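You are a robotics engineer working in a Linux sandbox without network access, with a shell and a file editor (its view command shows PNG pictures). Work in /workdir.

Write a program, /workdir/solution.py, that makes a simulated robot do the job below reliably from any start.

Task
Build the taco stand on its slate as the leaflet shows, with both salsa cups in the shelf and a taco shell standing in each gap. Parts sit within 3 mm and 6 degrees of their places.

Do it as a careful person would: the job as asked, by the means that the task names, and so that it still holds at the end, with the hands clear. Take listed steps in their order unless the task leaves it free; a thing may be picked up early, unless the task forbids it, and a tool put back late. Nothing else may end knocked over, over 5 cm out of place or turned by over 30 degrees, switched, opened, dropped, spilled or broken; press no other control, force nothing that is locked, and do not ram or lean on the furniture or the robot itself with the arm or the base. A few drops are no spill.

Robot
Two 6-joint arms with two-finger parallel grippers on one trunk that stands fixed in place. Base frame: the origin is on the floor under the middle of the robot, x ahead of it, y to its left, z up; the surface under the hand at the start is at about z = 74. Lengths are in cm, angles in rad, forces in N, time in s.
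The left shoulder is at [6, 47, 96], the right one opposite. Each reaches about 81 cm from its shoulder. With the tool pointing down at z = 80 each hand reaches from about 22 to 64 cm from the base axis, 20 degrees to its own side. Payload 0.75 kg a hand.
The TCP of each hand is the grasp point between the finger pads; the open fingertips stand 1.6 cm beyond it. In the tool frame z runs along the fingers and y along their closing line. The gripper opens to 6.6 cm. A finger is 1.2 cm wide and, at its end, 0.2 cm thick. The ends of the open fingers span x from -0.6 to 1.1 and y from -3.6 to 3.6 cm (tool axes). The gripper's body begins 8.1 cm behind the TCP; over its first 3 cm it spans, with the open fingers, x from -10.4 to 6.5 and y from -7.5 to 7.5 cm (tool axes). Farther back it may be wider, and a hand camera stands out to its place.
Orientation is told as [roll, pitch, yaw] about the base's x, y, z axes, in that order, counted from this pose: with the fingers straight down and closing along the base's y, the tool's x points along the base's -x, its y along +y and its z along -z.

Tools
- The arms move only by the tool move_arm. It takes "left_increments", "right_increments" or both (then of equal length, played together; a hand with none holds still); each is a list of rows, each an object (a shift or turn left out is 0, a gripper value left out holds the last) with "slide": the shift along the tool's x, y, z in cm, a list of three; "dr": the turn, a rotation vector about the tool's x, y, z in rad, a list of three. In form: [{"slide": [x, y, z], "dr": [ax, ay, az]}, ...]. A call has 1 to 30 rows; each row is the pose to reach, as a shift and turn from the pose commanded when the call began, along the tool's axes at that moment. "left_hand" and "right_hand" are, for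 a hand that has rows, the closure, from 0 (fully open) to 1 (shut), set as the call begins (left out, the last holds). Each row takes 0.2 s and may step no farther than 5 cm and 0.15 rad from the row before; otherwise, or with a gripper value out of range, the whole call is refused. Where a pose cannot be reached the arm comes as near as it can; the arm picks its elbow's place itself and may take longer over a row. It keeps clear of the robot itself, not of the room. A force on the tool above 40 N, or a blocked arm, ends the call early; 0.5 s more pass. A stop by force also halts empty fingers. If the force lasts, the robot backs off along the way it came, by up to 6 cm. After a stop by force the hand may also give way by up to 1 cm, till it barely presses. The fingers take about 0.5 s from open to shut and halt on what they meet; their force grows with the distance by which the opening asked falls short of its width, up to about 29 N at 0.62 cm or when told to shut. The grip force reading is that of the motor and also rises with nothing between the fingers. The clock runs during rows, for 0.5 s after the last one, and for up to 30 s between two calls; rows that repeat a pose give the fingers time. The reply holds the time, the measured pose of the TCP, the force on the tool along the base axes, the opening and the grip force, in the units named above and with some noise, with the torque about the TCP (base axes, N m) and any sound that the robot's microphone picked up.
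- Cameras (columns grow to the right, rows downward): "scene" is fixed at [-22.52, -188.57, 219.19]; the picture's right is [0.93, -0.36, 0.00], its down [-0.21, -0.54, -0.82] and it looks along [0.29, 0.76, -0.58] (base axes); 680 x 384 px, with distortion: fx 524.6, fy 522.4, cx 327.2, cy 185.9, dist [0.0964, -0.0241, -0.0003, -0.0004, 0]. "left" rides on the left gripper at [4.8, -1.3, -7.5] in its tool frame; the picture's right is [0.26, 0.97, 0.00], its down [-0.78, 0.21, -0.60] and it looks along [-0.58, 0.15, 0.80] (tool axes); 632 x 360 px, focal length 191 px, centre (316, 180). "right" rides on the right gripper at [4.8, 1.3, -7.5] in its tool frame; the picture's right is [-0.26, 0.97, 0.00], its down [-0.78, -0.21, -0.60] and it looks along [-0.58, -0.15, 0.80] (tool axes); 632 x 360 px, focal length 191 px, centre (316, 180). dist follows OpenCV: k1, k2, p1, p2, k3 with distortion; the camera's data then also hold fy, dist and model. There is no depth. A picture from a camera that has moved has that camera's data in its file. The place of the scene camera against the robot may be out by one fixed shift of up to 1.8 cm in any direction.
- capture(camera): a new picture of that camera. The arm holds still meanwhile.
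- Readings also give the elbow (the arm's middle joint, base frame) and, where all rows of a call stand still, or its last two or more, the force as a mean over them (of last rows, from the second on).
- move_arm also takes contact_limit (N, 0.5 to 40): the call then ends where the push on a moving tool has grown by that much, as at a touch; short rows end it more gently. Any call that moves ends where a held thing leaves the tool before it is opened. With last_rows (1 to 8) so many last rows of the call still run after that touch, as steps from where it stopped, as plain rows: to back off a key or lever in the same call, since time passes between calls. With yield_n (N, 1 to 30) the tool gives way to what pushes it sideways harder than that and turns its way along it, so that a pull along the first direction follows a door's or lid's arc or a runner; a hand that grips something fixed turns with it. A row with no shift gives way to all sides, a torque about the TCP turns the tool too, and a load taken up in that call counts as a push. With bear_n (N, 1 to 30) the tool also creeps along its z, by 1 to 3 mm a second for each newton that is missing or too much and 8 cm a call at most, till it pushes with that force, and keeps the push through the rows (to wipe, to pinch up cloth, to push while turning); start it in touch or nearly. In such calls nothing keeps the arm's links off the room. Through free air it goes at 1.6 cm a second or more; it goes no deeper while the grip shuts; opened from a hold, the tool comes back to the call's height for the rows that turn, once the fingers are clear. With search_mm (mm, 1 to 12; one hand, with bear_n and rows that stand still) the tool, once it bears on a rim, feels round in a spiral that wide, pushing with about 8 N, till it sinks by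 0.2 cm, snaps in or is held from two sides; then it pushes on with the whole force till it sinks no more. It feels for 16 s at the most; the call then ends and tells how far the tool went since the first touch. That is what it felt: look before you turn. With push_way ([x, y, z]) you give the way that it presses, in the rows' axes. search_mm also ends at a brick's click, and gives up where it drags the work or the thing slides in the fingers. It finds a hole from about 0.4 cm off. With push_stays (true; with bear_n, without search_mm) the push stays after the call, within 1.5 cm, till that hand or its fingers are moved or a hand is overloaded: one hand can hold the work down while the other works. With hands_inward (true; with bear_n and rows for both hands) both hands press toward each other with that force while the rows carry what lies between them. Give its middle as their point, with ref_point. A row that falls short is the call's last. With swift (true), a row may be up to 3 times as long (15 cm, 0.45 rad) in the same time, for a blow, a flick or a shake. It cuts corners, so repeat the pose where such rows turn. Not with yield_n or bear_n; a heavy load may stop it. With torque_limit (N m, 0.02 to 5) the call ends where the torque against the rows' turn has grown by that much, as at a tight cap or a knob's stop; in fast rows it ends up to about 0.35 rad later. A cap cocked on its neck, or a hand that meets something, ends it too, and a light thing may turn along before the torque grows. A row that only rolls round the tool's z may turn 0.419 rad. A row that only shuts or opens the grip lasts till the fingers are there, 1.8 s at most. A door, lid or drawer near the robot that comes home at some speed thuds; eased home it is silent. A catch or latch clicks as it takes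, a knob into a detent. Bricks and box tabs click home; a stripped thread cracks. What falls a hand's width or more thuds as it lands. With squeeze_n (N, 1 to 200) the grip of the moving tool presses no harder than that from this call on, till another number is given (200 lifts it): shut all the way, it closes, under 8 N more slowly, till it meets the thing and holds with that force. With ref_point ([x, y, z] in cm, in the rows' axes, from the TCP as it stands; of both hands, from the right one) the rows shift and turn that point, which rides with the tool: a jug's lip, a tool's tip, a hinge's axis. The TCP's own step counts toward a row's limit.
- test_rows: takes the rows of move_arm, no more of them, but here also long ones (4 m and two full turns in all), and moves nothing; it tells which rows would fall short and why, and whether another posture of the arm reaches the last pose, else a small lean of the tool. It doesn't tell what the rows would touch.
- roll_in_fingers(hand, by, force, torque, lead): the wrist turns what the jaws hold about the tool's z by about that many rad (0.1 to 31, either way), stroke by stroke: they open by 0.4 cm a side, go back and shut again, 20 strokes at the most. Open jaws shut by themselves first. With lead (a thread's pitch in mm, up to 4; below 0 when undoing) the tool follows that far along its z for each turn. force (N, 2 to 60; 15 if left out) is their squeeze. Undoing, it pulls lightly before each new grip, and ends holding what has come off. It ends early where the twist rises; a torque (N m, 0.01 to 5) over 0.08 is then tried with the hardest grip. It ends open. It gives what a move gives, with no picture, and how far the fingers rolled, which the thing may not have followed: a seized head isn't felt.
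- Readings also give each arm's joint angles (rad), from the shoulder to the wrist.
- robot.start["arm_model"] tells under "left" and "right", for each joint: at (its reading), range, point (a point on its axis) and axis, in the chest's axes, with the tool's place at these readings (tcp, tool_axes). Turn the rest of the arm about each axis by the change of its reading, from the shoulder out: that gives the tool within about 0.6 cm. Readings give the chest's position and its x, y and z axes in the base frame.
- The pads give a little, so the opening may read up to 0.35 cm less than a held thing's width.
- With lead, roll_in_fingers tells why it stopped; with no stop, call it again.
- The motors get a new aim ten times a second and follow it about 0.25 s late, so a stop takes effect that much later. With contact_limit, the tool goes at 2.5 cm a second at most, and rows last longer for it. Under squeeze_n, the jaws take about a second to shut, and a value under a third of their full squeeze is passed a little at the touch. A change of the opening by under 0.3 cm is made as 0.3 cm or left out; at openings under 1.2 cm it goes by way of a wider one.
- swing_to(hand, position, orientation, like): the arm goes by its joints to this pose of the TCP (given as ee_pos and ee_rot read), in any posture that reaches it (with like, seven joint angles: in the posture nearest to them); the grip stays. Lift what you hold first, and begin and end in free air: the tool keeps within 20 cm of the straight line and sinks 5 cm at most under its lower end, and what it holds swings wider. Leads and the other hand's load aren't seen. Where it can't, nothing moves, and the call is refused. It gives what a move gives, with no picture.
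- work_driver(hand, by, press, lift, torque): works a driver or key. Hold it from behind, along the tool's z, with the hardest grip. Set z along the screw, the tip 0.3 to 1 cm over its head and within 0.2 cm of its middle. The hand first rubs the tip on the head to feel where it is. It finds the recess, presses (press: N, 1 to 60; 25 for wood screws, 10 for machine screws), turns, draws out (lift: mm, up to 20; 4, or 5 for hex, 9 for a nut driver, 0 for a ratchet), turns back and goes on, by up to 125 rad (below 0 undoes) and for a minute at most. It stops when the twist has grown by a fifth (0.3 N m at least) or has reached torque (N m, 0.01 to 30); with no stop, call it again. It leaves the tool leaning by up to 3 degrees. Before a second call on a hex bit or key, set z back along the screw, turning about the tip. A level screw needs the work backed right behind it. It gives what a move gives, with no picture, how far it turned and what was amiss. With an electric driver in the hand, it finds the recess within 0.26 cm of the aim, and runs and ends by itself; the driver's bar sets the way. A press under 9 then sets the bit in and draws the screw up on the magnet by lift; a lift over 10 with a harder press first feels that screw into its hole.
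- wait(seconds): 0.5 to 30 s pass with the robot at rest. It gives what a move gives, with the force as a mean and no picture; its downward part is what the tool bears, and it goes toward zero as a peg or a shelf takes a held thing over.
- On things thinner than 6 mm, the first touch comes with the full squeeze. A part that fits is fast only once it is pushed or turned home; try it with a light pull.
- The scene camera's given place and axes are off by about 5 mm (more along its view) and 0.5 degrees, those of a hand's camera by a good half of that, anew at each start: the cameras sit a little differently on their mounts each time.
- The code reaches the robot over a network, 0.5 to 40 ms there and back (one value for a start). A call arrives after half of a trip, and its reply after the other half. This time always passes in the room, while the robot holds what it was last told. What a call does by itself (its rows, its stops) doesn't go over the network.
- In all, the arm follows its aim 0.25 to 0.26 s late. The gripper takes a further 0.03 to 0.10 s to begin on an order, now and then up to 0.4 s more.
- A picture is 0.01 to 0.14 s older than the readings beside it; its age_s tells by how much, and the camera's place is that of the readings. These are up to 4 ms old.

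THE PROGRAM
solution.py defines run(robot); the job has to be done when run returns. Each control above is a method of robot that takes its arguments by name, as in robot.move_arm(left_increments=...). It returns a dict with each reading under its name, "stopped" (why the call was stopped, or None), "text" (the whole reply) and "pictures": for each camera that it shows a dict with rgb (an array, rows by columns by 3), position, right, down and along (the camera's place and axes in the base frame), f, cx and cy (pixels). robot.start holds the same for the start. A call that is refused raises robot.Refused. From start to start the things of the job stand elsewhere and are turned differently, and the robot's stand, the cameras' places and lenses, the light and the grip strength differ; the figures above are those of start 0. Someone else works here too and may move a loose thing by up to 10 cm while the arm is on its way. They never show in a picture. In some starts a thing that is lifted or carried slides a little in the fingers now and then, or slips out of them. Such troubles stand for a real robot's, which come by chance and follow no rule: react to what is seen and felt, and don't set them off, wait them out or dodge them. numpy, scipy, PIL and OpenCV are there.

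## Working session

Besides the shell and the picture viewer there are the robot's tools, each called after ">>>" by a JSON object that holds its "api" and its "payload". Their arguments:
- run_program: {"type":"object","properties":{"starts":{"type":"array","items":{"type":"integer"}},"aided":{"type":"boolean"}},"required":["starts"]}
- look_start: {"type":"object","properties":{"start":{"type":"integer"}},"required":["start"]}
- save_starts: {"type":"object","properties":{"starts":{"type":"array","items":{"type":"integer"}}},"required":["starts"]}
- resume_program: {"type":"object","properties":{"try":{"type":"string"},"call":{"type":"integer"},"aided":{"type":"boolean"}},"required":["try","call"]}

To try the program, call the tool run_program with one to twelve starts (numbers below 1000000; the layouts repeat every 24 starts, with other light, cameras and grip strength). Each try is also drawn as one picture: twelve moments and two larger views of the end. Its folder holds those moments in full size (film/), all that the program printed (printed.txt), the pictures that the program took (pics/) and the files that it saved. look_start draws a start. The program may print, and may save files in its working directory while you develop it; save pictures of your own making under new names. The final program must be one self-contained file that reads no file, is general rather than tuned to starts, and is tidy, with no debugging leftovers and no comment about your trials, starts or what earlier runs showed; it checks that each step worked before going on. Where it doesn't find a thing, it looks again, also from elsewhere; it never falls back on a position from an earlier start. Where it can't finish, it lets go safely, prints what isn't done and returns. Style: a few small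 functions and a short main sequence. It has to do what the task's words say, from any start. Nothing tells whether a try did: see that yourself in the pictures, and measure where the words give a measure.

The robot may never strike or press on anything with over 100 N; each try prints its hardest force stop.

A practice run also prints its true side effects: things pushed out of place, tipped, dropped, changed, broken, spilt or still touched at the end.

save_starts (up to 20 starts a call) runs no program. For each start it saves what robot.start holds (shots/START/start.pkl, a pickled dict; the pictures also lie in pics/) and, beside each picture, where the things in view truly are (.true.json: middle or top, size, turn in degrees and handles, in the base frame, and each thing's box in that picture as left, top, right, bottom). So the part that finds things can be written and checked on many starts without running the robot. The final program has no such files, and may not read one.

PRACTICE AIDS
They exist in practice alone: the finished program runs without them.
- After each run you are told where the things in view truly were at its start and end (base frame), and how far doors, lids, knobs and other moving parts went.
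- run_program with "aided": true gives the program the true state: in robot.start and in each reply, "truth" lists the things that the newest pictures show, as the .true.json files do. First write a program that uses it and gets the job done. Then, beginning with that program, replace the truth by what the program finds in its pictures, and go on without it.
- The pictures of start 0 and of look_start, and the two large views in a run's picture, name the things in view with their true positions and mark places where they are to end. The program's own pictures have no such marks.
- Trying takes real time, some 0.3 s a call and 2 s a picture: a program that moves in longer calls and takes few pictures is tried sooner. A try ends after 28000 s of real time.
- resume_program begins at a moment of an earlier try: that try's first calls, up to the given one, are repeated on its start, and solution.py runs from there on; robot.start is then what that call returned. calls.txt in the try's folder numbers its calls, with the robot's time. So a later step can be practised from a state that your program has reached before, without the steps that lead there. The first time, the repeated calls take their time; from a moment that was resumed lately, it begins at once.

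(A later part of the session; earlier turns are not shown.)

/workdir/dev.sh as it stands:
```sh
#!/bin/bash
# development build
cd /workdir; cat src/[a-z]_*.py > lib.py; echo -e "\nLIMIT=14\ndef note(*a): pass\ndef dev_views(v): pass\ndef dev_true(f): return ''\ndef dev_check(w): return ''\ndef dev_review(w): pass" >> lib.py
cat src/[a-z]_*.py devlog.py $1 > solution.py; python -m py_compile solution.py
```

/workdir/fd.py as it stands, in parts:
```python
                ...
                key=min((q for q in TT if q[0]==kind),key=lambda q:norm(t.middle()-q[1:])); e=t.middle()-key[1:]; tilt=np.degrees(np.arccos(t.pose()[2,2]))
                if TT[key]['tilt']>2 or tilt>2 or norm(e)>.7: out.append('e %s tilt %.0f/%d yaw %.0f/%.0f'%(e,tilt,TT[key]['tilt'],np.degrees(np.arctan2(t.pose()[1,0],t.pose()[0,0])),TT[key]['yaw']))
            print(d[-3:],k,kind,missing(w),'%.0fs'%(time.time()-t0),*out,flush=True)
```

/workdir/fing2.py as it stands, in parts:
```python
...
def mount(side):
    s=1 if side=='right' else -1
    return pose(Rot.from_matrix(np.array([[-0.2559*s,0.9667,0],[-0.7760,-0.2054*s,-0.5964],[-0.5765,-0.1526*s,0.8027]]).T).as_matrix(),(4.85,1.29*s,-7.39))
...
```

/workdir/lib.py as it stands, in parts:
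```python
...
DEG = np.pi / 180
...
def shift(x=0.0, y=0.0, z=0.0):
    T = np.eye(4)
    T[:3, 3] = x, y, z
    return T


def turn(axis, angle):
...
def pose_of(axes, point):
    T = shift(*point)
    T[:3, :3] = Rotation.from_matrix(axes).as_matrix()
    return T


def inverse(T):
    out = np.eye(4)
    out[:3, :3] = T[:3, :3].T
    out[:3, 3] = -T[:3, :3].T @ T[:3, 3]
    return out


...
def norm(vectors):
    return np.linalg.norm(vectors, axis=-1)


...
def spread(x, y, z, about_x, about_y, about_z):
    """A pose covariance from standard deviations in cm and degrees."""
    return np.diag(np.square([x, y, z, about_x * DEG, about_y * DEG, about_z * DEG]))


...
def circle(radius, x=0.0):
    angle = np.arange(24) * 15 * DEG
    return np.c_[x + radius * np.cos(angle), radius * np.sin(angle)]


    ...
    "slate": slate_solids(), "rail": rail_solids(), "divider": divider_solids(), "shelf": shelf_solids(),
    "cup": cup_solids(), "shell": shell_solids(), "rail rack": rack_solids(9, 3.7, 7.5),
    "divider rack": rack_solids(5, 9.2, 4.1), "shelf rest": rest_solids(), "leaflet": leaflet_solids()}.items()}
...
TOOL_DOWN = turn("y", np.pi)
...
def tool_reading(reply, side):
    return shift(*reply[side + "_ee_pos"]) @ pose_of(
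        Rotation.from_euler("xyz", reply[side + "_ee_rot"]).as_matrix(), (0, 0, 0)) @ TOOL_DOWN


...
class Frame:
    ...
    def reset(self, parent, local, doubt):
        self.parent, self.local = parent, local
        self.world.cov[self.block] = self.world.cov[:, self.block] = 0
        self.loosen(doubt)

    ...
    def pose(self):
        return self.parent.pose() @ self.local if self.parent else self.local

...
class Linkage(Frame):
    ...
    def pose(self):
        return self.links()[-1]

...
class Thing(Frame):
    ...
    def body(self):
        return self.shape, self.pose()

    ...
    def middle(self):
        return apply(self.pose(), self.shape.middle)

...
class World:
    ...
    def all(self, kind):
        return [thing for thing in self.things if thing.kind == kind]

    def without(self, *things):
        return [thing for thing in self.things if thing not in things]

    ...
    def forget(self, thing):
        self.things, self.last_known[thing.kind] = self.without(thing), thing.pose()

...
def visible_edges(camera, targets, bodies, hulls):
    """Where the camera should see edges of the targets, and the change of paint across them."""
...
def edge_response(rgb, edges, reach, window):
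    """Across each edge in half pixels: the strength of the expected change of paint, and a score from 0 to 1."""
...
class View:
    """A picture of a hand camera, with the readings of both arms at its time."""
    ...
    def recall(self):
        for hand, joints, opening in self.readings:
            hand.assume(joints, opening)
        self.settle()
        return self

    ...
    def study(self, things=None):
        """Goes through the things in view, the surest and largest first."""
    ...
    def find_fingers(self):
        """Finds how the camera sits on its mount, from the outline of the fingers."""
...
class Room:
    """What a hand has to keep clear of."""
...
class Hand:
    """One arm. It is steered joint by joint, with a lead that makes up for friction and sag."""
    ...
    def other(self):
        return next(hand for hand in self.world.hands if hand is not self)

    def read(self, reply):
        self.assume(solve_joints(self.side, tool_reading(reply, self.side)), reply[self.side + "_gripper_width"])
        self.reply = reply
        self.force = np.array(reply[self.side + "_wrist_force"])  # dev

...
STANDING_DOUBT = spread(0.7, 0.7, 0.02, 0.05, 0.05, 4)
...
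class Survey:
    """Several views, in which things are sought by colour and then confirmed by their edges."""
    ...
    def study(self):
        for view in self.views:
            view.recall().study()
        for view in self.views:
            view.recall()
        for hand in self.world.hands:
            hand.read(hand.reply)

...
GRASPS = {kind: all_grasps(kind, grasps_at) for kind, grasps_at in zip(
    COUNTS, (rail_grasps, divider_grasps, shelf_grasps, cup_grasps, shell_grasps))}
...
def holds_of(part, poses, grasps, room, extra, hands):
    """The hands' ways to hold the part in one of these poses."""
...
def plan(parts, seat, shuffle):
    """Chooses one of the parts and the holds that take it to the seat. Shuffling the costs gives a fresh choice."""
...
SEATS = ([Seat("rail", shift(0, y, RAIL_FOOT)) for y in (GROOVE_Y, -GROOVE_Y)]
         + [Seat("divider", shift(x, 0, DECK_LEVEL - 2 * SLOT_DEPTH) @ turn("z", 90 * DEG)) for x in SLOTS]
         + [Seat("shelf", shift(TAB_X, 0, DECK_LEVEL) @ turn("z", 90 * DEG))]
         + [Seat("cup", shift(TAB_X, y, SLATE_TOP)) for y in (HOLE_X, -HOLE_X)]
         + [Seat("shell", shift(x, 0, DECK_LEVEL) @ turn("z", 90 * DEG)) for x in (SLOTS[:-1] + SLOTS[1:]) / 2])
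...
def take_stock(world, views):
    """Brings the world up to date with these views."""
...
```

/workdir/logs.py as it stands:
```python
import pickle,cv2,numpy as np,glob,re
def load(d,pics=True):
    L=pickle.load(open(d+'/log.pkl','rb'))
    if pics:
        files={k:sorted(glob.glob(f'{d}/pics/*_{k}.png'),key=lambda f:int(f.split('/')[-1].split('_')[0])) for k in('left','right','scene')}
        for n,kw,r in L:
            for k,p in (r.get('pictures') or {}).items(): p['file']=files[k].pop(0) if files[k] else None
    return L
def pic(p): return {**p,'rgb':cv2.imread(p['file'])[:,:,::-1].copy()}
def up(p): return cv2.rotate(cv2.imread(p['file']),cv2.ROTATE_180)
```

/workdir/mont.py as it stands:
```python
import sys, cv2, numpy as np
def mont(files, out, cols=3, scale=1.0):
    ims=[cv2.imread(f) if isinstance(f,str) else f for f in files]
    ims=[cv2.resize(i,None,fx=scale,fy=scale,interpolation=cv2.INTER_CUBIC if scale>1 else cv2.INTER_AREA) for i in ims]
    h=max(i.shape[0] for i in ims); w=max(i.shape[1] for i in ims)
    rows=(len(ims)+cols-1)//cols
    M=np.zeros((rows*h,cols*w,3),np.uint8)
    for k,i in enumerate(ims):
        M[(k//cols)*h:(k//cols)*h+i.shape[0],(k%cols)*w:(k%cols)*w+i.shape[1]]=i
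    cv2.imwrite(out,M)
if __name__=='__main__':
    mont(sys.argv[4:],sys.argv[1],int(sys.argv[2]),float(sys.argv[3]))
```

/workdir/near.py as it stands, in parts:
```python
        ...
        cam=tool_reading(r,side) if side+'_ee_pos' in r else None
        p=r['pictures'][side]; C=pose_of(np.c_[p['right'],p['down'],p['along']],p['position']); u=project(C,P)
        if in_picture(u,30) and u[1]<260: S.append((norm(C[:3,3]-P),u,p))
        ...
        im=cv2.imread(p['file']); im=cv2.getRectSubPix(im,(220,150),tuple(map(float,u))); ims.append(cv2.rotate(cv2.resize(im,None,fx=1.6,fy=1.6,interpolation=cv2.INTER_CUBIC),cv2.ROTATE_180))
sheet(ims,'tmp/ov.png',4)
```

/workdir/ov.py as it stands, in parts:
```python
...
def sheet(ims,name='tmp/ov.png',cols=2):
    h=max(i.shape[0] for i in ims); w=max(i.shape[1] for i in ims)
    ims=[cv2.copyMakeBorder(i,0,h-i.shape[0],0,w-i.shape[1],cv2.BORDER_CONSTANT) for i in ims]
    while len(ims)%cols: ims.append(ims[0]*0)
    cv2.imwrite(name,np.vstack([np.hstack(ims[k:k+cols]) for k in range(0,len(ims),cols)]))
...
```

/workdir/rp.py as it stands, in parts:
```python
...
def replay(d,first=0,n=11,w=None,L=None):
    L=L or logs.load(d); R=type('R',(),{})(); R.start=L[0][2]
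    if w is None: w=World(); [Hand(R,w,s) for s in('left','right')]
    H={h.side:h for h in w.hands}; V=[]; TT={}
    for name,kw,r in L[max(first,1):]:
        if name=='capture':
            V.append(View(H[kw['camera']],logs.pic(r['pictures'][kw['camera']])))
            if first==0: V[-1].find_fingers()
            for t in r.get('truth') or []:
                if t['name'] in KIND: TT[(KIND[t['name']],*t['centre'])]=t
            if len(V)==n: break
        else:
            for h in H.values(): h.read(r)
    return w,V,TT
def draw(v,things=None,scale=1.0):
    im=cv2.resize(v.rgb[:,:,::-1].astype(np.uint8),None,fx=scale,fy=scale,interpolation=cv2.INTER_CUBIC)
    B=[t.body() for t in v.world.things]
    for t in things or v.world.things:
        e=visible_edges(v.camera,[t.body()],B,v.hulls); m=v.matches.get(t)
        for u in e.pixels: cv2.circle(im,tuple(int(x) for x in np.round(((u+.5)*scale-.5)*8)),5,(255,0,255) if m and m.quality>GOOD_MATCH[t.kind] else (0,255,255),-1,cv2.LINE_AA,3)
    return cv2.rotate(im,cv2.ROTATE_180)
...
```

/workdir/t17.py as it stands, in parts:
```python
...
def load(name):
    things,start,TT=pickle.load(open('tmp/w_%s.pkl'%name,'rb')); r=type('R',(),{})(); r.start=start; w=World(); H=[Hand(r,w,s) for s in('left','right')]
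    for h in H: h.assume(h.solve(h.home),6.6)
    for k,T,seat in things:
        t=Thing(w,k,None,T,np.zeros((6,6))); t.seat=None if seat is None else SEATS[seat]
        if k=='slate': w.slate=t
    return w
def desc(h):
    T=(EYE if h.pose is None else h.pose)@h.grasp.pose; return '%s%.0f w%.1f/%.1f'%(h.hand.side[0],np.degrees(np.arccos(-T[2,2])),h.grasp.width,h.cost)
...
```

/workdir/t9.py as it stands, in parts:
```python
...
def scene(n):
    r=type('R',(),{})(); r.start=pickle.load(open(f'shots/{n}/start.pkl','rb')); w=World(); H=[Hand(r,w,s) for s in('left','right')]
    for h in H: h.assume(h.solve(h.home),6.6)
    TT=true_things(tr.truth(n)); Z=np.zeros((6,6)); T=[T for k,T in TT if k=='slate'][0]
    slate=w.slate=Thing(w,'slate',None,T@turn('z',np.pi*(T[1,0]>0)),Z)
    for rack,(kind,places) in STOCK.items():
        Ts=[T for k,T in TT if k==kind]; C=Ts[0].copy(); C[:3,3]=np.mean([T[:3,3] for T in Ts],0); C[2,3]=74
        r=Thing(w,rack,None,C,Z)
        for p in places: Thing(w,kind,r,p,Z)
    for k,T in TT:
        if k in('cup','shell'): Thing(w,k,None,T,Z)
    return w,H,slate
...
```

```bash
cd /workdir && export OMP_NUM_THREADS=1 && cat > un.py <<'E'
"""replay of an unaided run from its pictures (needs shots/N/start.pkl)"""
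from rp import *
import json,lib
def cam(p): return pose_of(np.c_[p['right'],p['down'],p['along']],p['position'])
class Run:
    def __init__(s,d):
        s.d='runs/'+d; n=d.split('start')[1]; s.start=pickle.load(open(f'shots/{n}/start.pkl','rb'))
        s.mount={k:inverse(tool_reading(s.start,k))@cam(s.start['pictures'][k]) for k in('left','right')}
        s.files=sorted((f for f in glob.glob(s.d+'/pics/*.png') if '/000_' not in f),key=lambda f:int(f.split('/')[-1].split('_')[0]))
        s.w=World(); s.H={k:Hand(s,s.w,k) for k in('left','right')}
    def reply(s,h,T,width=6.6):
        return {h.side+'_ee_pos':T[:3,3],h.side+'_ee_rot':Rotation.from_matrix((T@inverse(TOOL_DOWN))[:3,:3]).as_euler('xyz'),h.side+'_gripper_width':width,h.side+'_wrist_force':[0,0,0]}
    def view(s,f,width=6.6):
        side=f.split('_')[-1][:-4]; h=s.H[side]; p=json.load(open(f[:-4]+'.json')); p['file']=f
        h.read(s.reply(h,cam(p)@inverse(s.mount[side]),width)); h.other.read(s.reply(h.other,h.other.home)); return View(h,logs.pic(p))
    def index(s,num): return [int(f.split('/')[-1].split('_')[0]) for f in s.files].index(num)
    def tour(s,num=None,n=11):
        k=s.index(num) if num else 0; V=[]
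        for f in s.files[k:k+n]: V.append(s.view(f)); V[-1].find_fingers()
        return V
    def show(s,kind=None):
        for t in s.w.things:
            if kind in(None,t.kind): print('   ',t.kind,t.middle(),'yaw %.0f'%np.degrees(np.arctan2(t.pose()[1,0],t.pose()[0,0])),'z',t.pose()[:3,2],t.seat is not None)
E
cat > t18.py <<'E'
from un import *
lib.note=print
R=Run('020_start137'); V=R.tour(); take_stock(R.w,V); R.show('rail'); R.show('rail rack')
ims=[]
part=max(R.w.all('rail'),key=lambda t:t.middle()[0])
for num,wd in((39,6.6),(43,2.2)):
    v=R.view(R.files[R.index(num)],wd); v.study(); print(num,[(t.kind,t.middle().round(1),round(m.quality,2),m.count,m.twist[:3]) for t,m in v.matches.items() if m and t.kind.startswith('rail')]); ims.append(draw(v,scale=1.5))
cv2.imwrite('tmp/ov.png',np.vstack(ims))
E
./dev.sh; python t18.py
```

```text
seek slate ('697 0.72', array([48.84,  0.4 , 74.8 ]), array([ 0., -0.,  1.]))
seek rail ('440 0.46', array([27.41,  0.34, 76.1 ]), array([ 0., -0.,  1.]))
seek divider ('459 0.49', array([52.89, 31.48, 77.38]), array([ 0., -0.,  1.]))
seek shelf ('295 0.64', array([33.98, 27.72, 74.38]), array([0., 0., 1.]))
seek shell ('207 0.68', array([ 61.33, -37.72,  77.07]), array([-0.,  0.,  1.]))
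seek shell ('140 0.68', array([ 31.78, -39.4 ,  77.08]), array([-0., -0.,  1.]))
seek shell ('154 0.73', array([ 50.11, -28.99,  77.08]), array([-0.,  0.,  1.]))
seek shell ('181 0.62', array([ 54.85, -20.02,  77.08]), array([-0., -0.,  1.]))
seek cup ('58 0.64', array([ 38.96, -27.6 ,  76.54]), array([-0.,  0.,  1.]))
seek cup ('54 0.58', array([ 29.34, -31.39,  76.54]), array([ 0., -0.,  1.]))
STOCK missing [] open 14 
    rail [25.33  0.53 76.71] yaw -93 z [ 0.04 -0.    1.  ] False
    rail [29.58  0.25 76.71] yaw -93 z [ 0.01 -0.    1.  ] False
    rail rack [27.44  0.39 74.85] yaw -93 z [ 0. -0.  1.] False
39 [('rail', array([25.3,  0.5, 76.7]), np.float64(0.33), 365, array([-0.02, -0.06,  0.04])), ('rail', array([29.6,  0.3, 76.7]), np.float64(0.3), 362, array([-0.  ,  0.07,  0.04])), ('rail rack', array([27.4,  0.4, 74.9]), np.float64(0.58), 184, array([ 0.02,  0.05, -0.05]))]
43 [('rail', array([25.3,  0.5, 76.7]), np.float64(0.36), 223, array([ 0.04, -0.01,  0.01])), ('rail', array([29.6,  0.3, 76.7]), np.float64(0.33), 397, array([-0.04,  0.01,  0.01])), ('rail rack', array([27.4,  0.4, 74.9]), np.float64(0.51), 151, array([ 0.01,  0.02, -0.04]))]
```

View /workdir/tmp/ov.png

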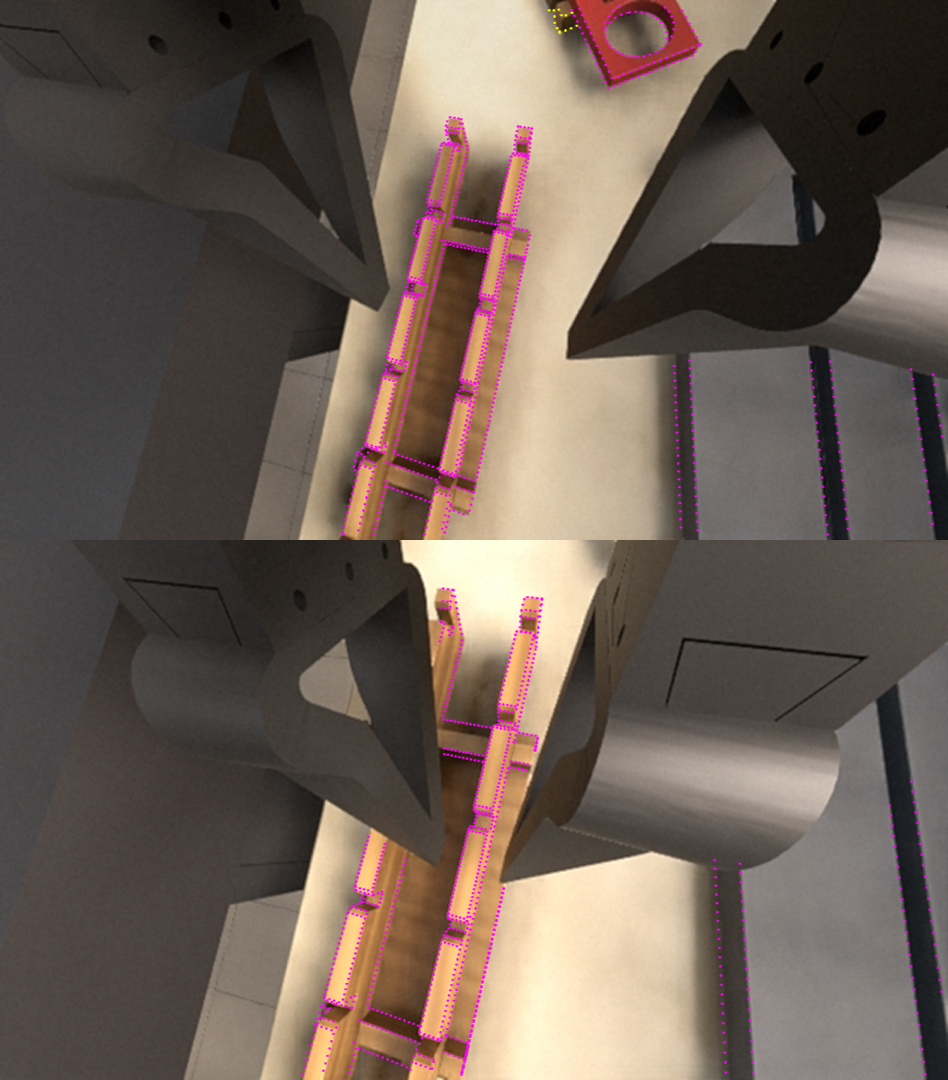

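```bash
cd /workdir && export OMP_NUM_THREADS=1 && cat > t18.py <<'E'
from un import *
from t17 import desc
lib.note=lambda *a:0
R=Run('020_start137'); w=R.w; V=R.tour(); take_stock(R.w,V)
part=max(R.w.all('rail'),key=lambda t:t.middle()[0]); w.forget(part)
lib.note=print
V=R.tour(51); take_stock(w,V); R.show('rail'); R.show('rail rack')
part=min(R.w.all('rail'),key=lambda t:t.middle()[0]); part.reset(w.slate,SEATS[0].local,spread(.1,.1,.1,1,1,1)); part.seat=SEATS[0]
V=R.tour(131); take_stock(w,V); R.show('rail'); R.show('rail rack')
seat=SEATS[1]; part=[p for p in w.all('rail') if not p.seat][0]
picks=holds_of(part,[part.pose()],GRASPS[part.kind],Room(w.without(part)),1.4,w.hands)
print(len(picks),[desc(h) for h in sorted(picks,key=lambda h:h.cost)[:6]])
print([desc(h) for h,m in plan([part],w.slate.pose()@seat.local,lambda h:h)])
E
python t18.py; cat runs/01[89]*/notes.txt | grep " look " | grep -o "rai0\.[0-9]*/[0-9]*" | awk -F'[i/]' '$3>100{print $2}' | sort | uniq -c | head -30 | tr '\n' ' '
```

```text
seek rail ('79 0.40', array([29.64,  0.17, 76.16]), array([-0.34,  0.01, -0.94]))
STOCK missing [] open 14 
    rail [25.28  0.56 76.7 ] yaw -93 z [ 0.05 -0.    1.  ] False
    rail [29.38  0.29 76.54] yaw 89 z [-0.43 -0.03 -0.9 ] False
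    rail rack [27.5   0.4  74.85] yaw -94 z [ 0. -0.  1.] False
STOCK missing [] open 13 
    rail [52.47  0.69 76.93] yaw -83 z [-0.02 -0.    1.  ] True
    rail [29.38  0.25 76.5 ] yaw 87 z [-0.36 -0.01 -0.93] False
    rail rack [27.48  0.39 74.85] yaw -94 z [ 0. -0.  1.] False
0 []
      1 0.04       1 0.10       2 0.11       1 0.13       1 0.15       1 0.17       5 0.18       2 0.19       5 0.20       4 0.21       4 0.23       4 0.24       1 0.25       4 0.26       6 0.27       5 0.28       4 0.29       9 0.30       9 0.31      10 0.32       6 0.33       6 0.34      25 0.35      17 0.36      26 0.37      21 0.38      34 0.39      50 0.40      38 0.41      55 0.42 Traceback (most recent call last):
  File "/workdir/t18.py", line 13, in <module>
    print([desc(h) for h,m in plan([part],w.slate.pose()@seat.local,lambda h:h)])
                              ~~~~^^^^^^^^^^^^^^^^^^^^^^^^^^^^^^^^^^^^^^^^^^^^^
  File "/workdir/lib.py", line 1417, in plan
    raise Trouble(f"no way to hold the {kind} reaches its place")
lib.Trouble: no way to hold the rail reaches its place
```

```bash
cd /workdir && export OMP_NUM_THREADS=1 && cat > t19.py <<'E'
from un import *
lib.note=lambda *a:0
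R=Run('020_start137'); w=R.w; V=R.tour(); take_stock(R.w,V)
def scored(v,things,scale=3):
    im=cv2.resize(v.rgb[:,:,::-1].astype(np.uint8),None,fx=scale,fy=scale,interpolation=cv2.INTER_CUBIC); raw=im.copy(); P=[]
    B=[t.body() for t in v.world.things]
    for t in things:
        e=visible_edges(v.camera,[t.body()],B,v.hulls); s=edge_response(v.rgb,e,1,41)[1].max(1); P.append(e.pixels)
        for u,q,c in zip(e.pixels,s,norm(e.contrast)): cv2.circle(im,tuple(int(x) for x in np.round(((u+.5)*scale-.5)*8)),int(6+10*min(c,1)**2),(0,0,255) if q<.2 else (0,255,255) if q<.45 else (0,255,0),-1,cv2.LINE_AA,3)
    P=np.concatenate(P)*scale; a=(P.min(0)-15).astype(int).clip(0); b=(P.max(0)+15).astype(int)
    return [cv2.rotate(i[a[1]:b[1],a[0]:b[0]],cv2.ROTATE_180) for i in (raw,im)]
ims=[]
v=R.view(R.files[R.index(39)],6.6); v.study(); ims+=scored(v,w.all('rail'))
V=R.tour(51); Survey(V)
for k,v in enumerate(V): print(k,[(round(float(v.matches[t].quality),2),v.matches[t].count) for t in w.all('rail') if v.matches.get(t)])
ims+=scored(V[1].recall(),w.all('rail'))
H=max(i.shape[0] for i in ims); cv2.imwrite('tmp/ov.png',np.hstack([np.pad(i,((0,H-i.shape[0]),(0,4),(0,0))) for i in ims]))
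E
python t19.py
```

```text
0 []
1 [(0.28, 153), (0.31, 207)]
2 []
3 []
4 []
5 []
6 [(0.41, 201), (0.35, 200)]
7 [(0.52, 86), (0.42, 85)]
8 [(0.52, 46), (0.4, 28)]
9 []
10 []
```

View /workdir/tmp/ov.png

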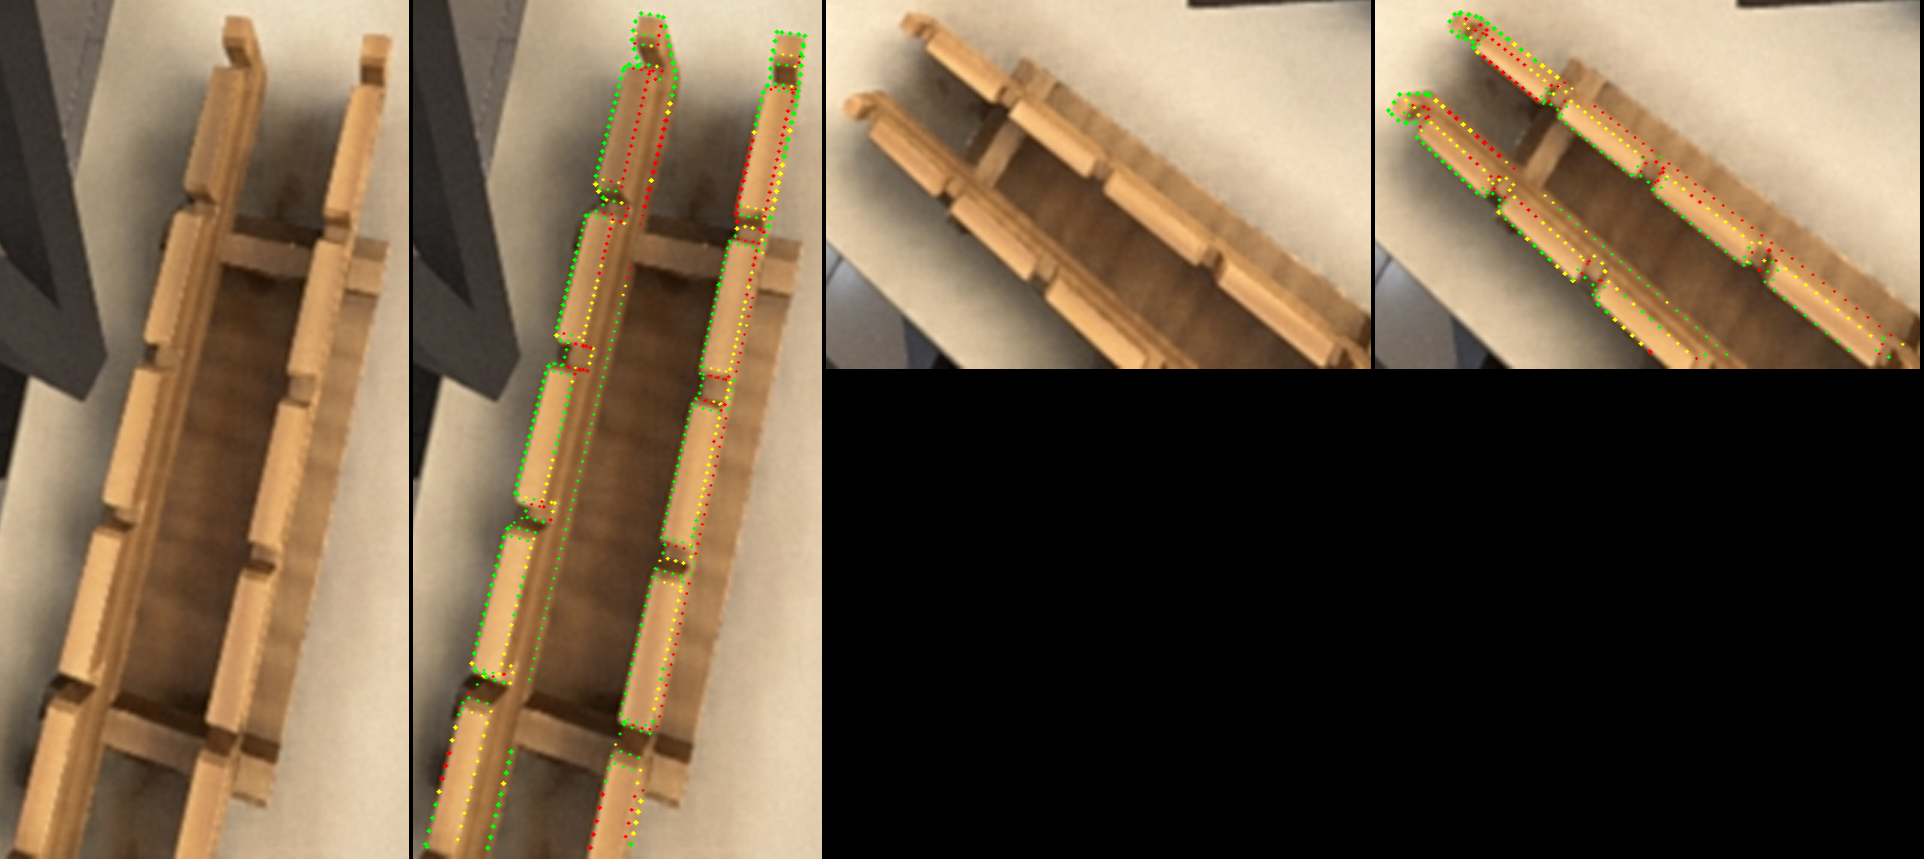

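```bash
cd /workdir && export OMP_NUM_THREADS=1 && cat > t18.py <<'E'
from un import *
from t17 import desc
lib.note=lambda *a:0
R=Run('020_start138'); w=R.w; V=R.tour(); take_stock(R.w,V)
for k in('rail','divider'):
    for t in w.all(k): w.things.remove(t)
for seat in SEATS[:6]: t=Thing(w,seat.kind,w.slate,seat.local,spread(.1,.1,.05,.5,.5,.5)); t.seat=seat
lib.note=print
V=R.tour(402); take_stock(w,V); R.show('divider')
seat=SEATS[6]; part=[p for p in w.all('divider') if not p.seat][0]
picks=holds_of(part,[part.pose()],GRASPS[part.kind],Room(w.without(part)),1.4,w.hands)
print(len(picks),[desc(h) for h in sorted(picks,key=lambda h:h.cost)[:6]])
pickle.dump(([(t.kind,t.pose(),t.seat and [s is t.seat for s in SEATS].index(True)) for t in w.things],R.start,{}),open('tmp/w_138.pkl','wb'))
print([desc(h) for h,m in plan([part],w.slate.pose()@seat.local,lambda h:h)])
E
python t18.py; grep -n capture runs/020_start138/calls.txt | awk '{printf "%s ", $1}' | cut -d: -f1- | tr ' ' '\n' | cut -d: -f1 | tail -140 | head -75 | tr '\n' ' '
```

```text
seek divider None
STOCK missing ['divider'] open 8 
    divider [53.09  7.68 79.05] yaw 2 z [ 0. -0.  1.] True
    divider [53.19  3.05 79.05] yaw 1 z [ 0.   -0.01  1.  ] True
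    divider [53.28 -1.52 79.05] yaw 2 z [ 0. -0.  1.] True
    divider [53.46 -6.17 79.04] yaw 2 z [ 0.01 -0.    1.  ] True
141 142 154 155 158 159 164 168 172 177 178 181 182 187 188 194 195 197 198 200 201 209 210 213 214 219 223 227 232 233 236 237 242 243 253 255 257 259 261 264 266 268 270 272 274 277 279 281 283 285 288 290 292 294 296 298 301 304 308 313 314 319 320 325 326 332 333 335 336 344 345 348 349 356 358 Traceback (most recent call last):
  File "/workdir/t18.py", line 10, in <module>
    seat=SEATS[6]; part=[p for p in w.all('divider') if not p.seat][0]
                        ~~~~~~~~~~~~~~~~~~~~~~~~~~~~~~~~~~~~~~~~~~~^^^
IndexError: list index out of range
```

```bash
cd /workdir && export OMP_NUM_THREADS=1 && cat > t18.py <<'E'
from un import *
from t17 import desc
from ov import sheet
lib.note=lambda *a:0
R=Run('020_start138'); w=R.w; V=R.tour(); take_stock(R.w,V)
for k in('rail','divider'):
    for t in w.all(k): w.things.remove(t)
for seat in SEATS[:6]: t=Thing(w,seat.kind,w.slate,seat.local,spread(.1,.1,.05,.5,.5,.5)); t.seat=seat
lib.note=print
V=R.tour(402); lib.VERBOSE=True; take_stock(w,V); R.show('divider')
part=Thing(w,'divider',None,shift(41.6,3.8,74)@turn('z',-92*DEG),STANDING_DOUBT); S=Survey(V); R.show('divider')
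print([(round(float(v.matches[part].quality),2),v.matches[part].count) for v in V if v.matches.get(part)])
sheet([draw(v.recall(),[part],1.0) for v in V if v.matches.get(part)][:4],'tmp/ov.png',2)
seat=SEATS[6]
picks=holds_of(part,[part.pose()],GRASPS[part.kind],Room(w.without(part)),1.4,w.hands)
print(len(picks),[desc(h) for h in sorted(picks,key=lambda h:h.cost)[:6]])
pickle.dump(([(t.kind,t.pose(),t.seat and [s is t.seat for s in SEATS].index(True)) for t in w.things],R.start,{}),open('tmp/w_138.pkl','wb'))
print([desc(h) for h,m in plan([part],w.slate.pose()@seat.local,lambda h:h)])
E
python t18.py > tmp/o.txt 2>&1; grep cand tmp/o.txt | sort -k2 -n -r | head -8; grep -v cand tmp/o.txt
```

```text
  cand -25 0.12 1.1 True [41.55  2.85 74.3 ] x [-0.39 -0.92  0.  ] z [-0.92  0.39  0.  ]
  cand -27 0.12 1.1 True [41.54  2.92 74.3 ] x [ 0.5   0.87 -0.  ] z [ 0.87 -0.5  -0.  ]
  cand -28 0.12 1.1 True [41.54  2.86 74.3 ] x [-0.5  -0.86  0.  ] z [-0.86  0.5   0.  ]
  cand -28 0.12 1.1 True [41.5  2.9 74.3] x [-0.5  -0.86  0.  ] z [-0.86  0.5   0.  ]
  cand -29 0.12 1.1 True [41.55  2.54 74.3 ] x [ 0.51  0.86 -0.  ] z [ 0.86 -0.51 -0.  ]
  cand -29 0.12 1.1 True [41.54  2.92 74.3 ] x [-0.5  -0.87  0.  ] z [-0.87  0.5   0.  ]
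  cand -29 0.12 1.1 True [41.54  2.86 74.3 ] x [-0.5  -0.86  0.  ] z [ 0.86 -0.5  -0.  ]
  cand -29 0.12 1.1 True [41.5  2.9 74.3] x [-0.5  -0.86  0.  ] z [ 0.86 -0.5  -0.  ]
seek divider None
STOCK missing ['divider'] open 8 
    divider [53.09  7.68 79.05] yaw 2 z [ 0. -0.  1.] True
    divider [53.19  3.05 79.05] yaw 1 z [ 0.   -0.01  1.  ] True
    divider [53.28 -1.52 79.05] yaw 2 z [ 0. -0.  1.] True
    divider [53.46 -6.17 79.04] yaw 2 z [ 0.01 -0.    1.  ] True
    divider [53.09  7.68 79.05] yaw 2 z [ 0. -0.  1.] True
    divider [53.19  3.05 79.05] yaw 1 z [ 0.   -0.01  1.  ] True
    divider [53.28 -1.52 79.05] yaw 2 z [ 0. -0.  1.] True
    divider [53.46 -6.17 79.04] yaw 2 z [ 0.01 -0.    1.  ] True
    divider [41.56  3.79 77.4 ] yaw -92 z [-0.  0.  1.] False
[(0.57, 38), (0.75, 51), (0.61, 73), (0.62, 42)]
59 ['l15 w0.6/0.0', 'l15 w0.6/0.0', 'l0 w0.6/0.1', 'l30 w0.6/0.2', 'l30 w0.6/0.2', 'r30 w0.6/0.2']
['r30 w0.6/0.2', 'r30 w0.6/0.2']
```

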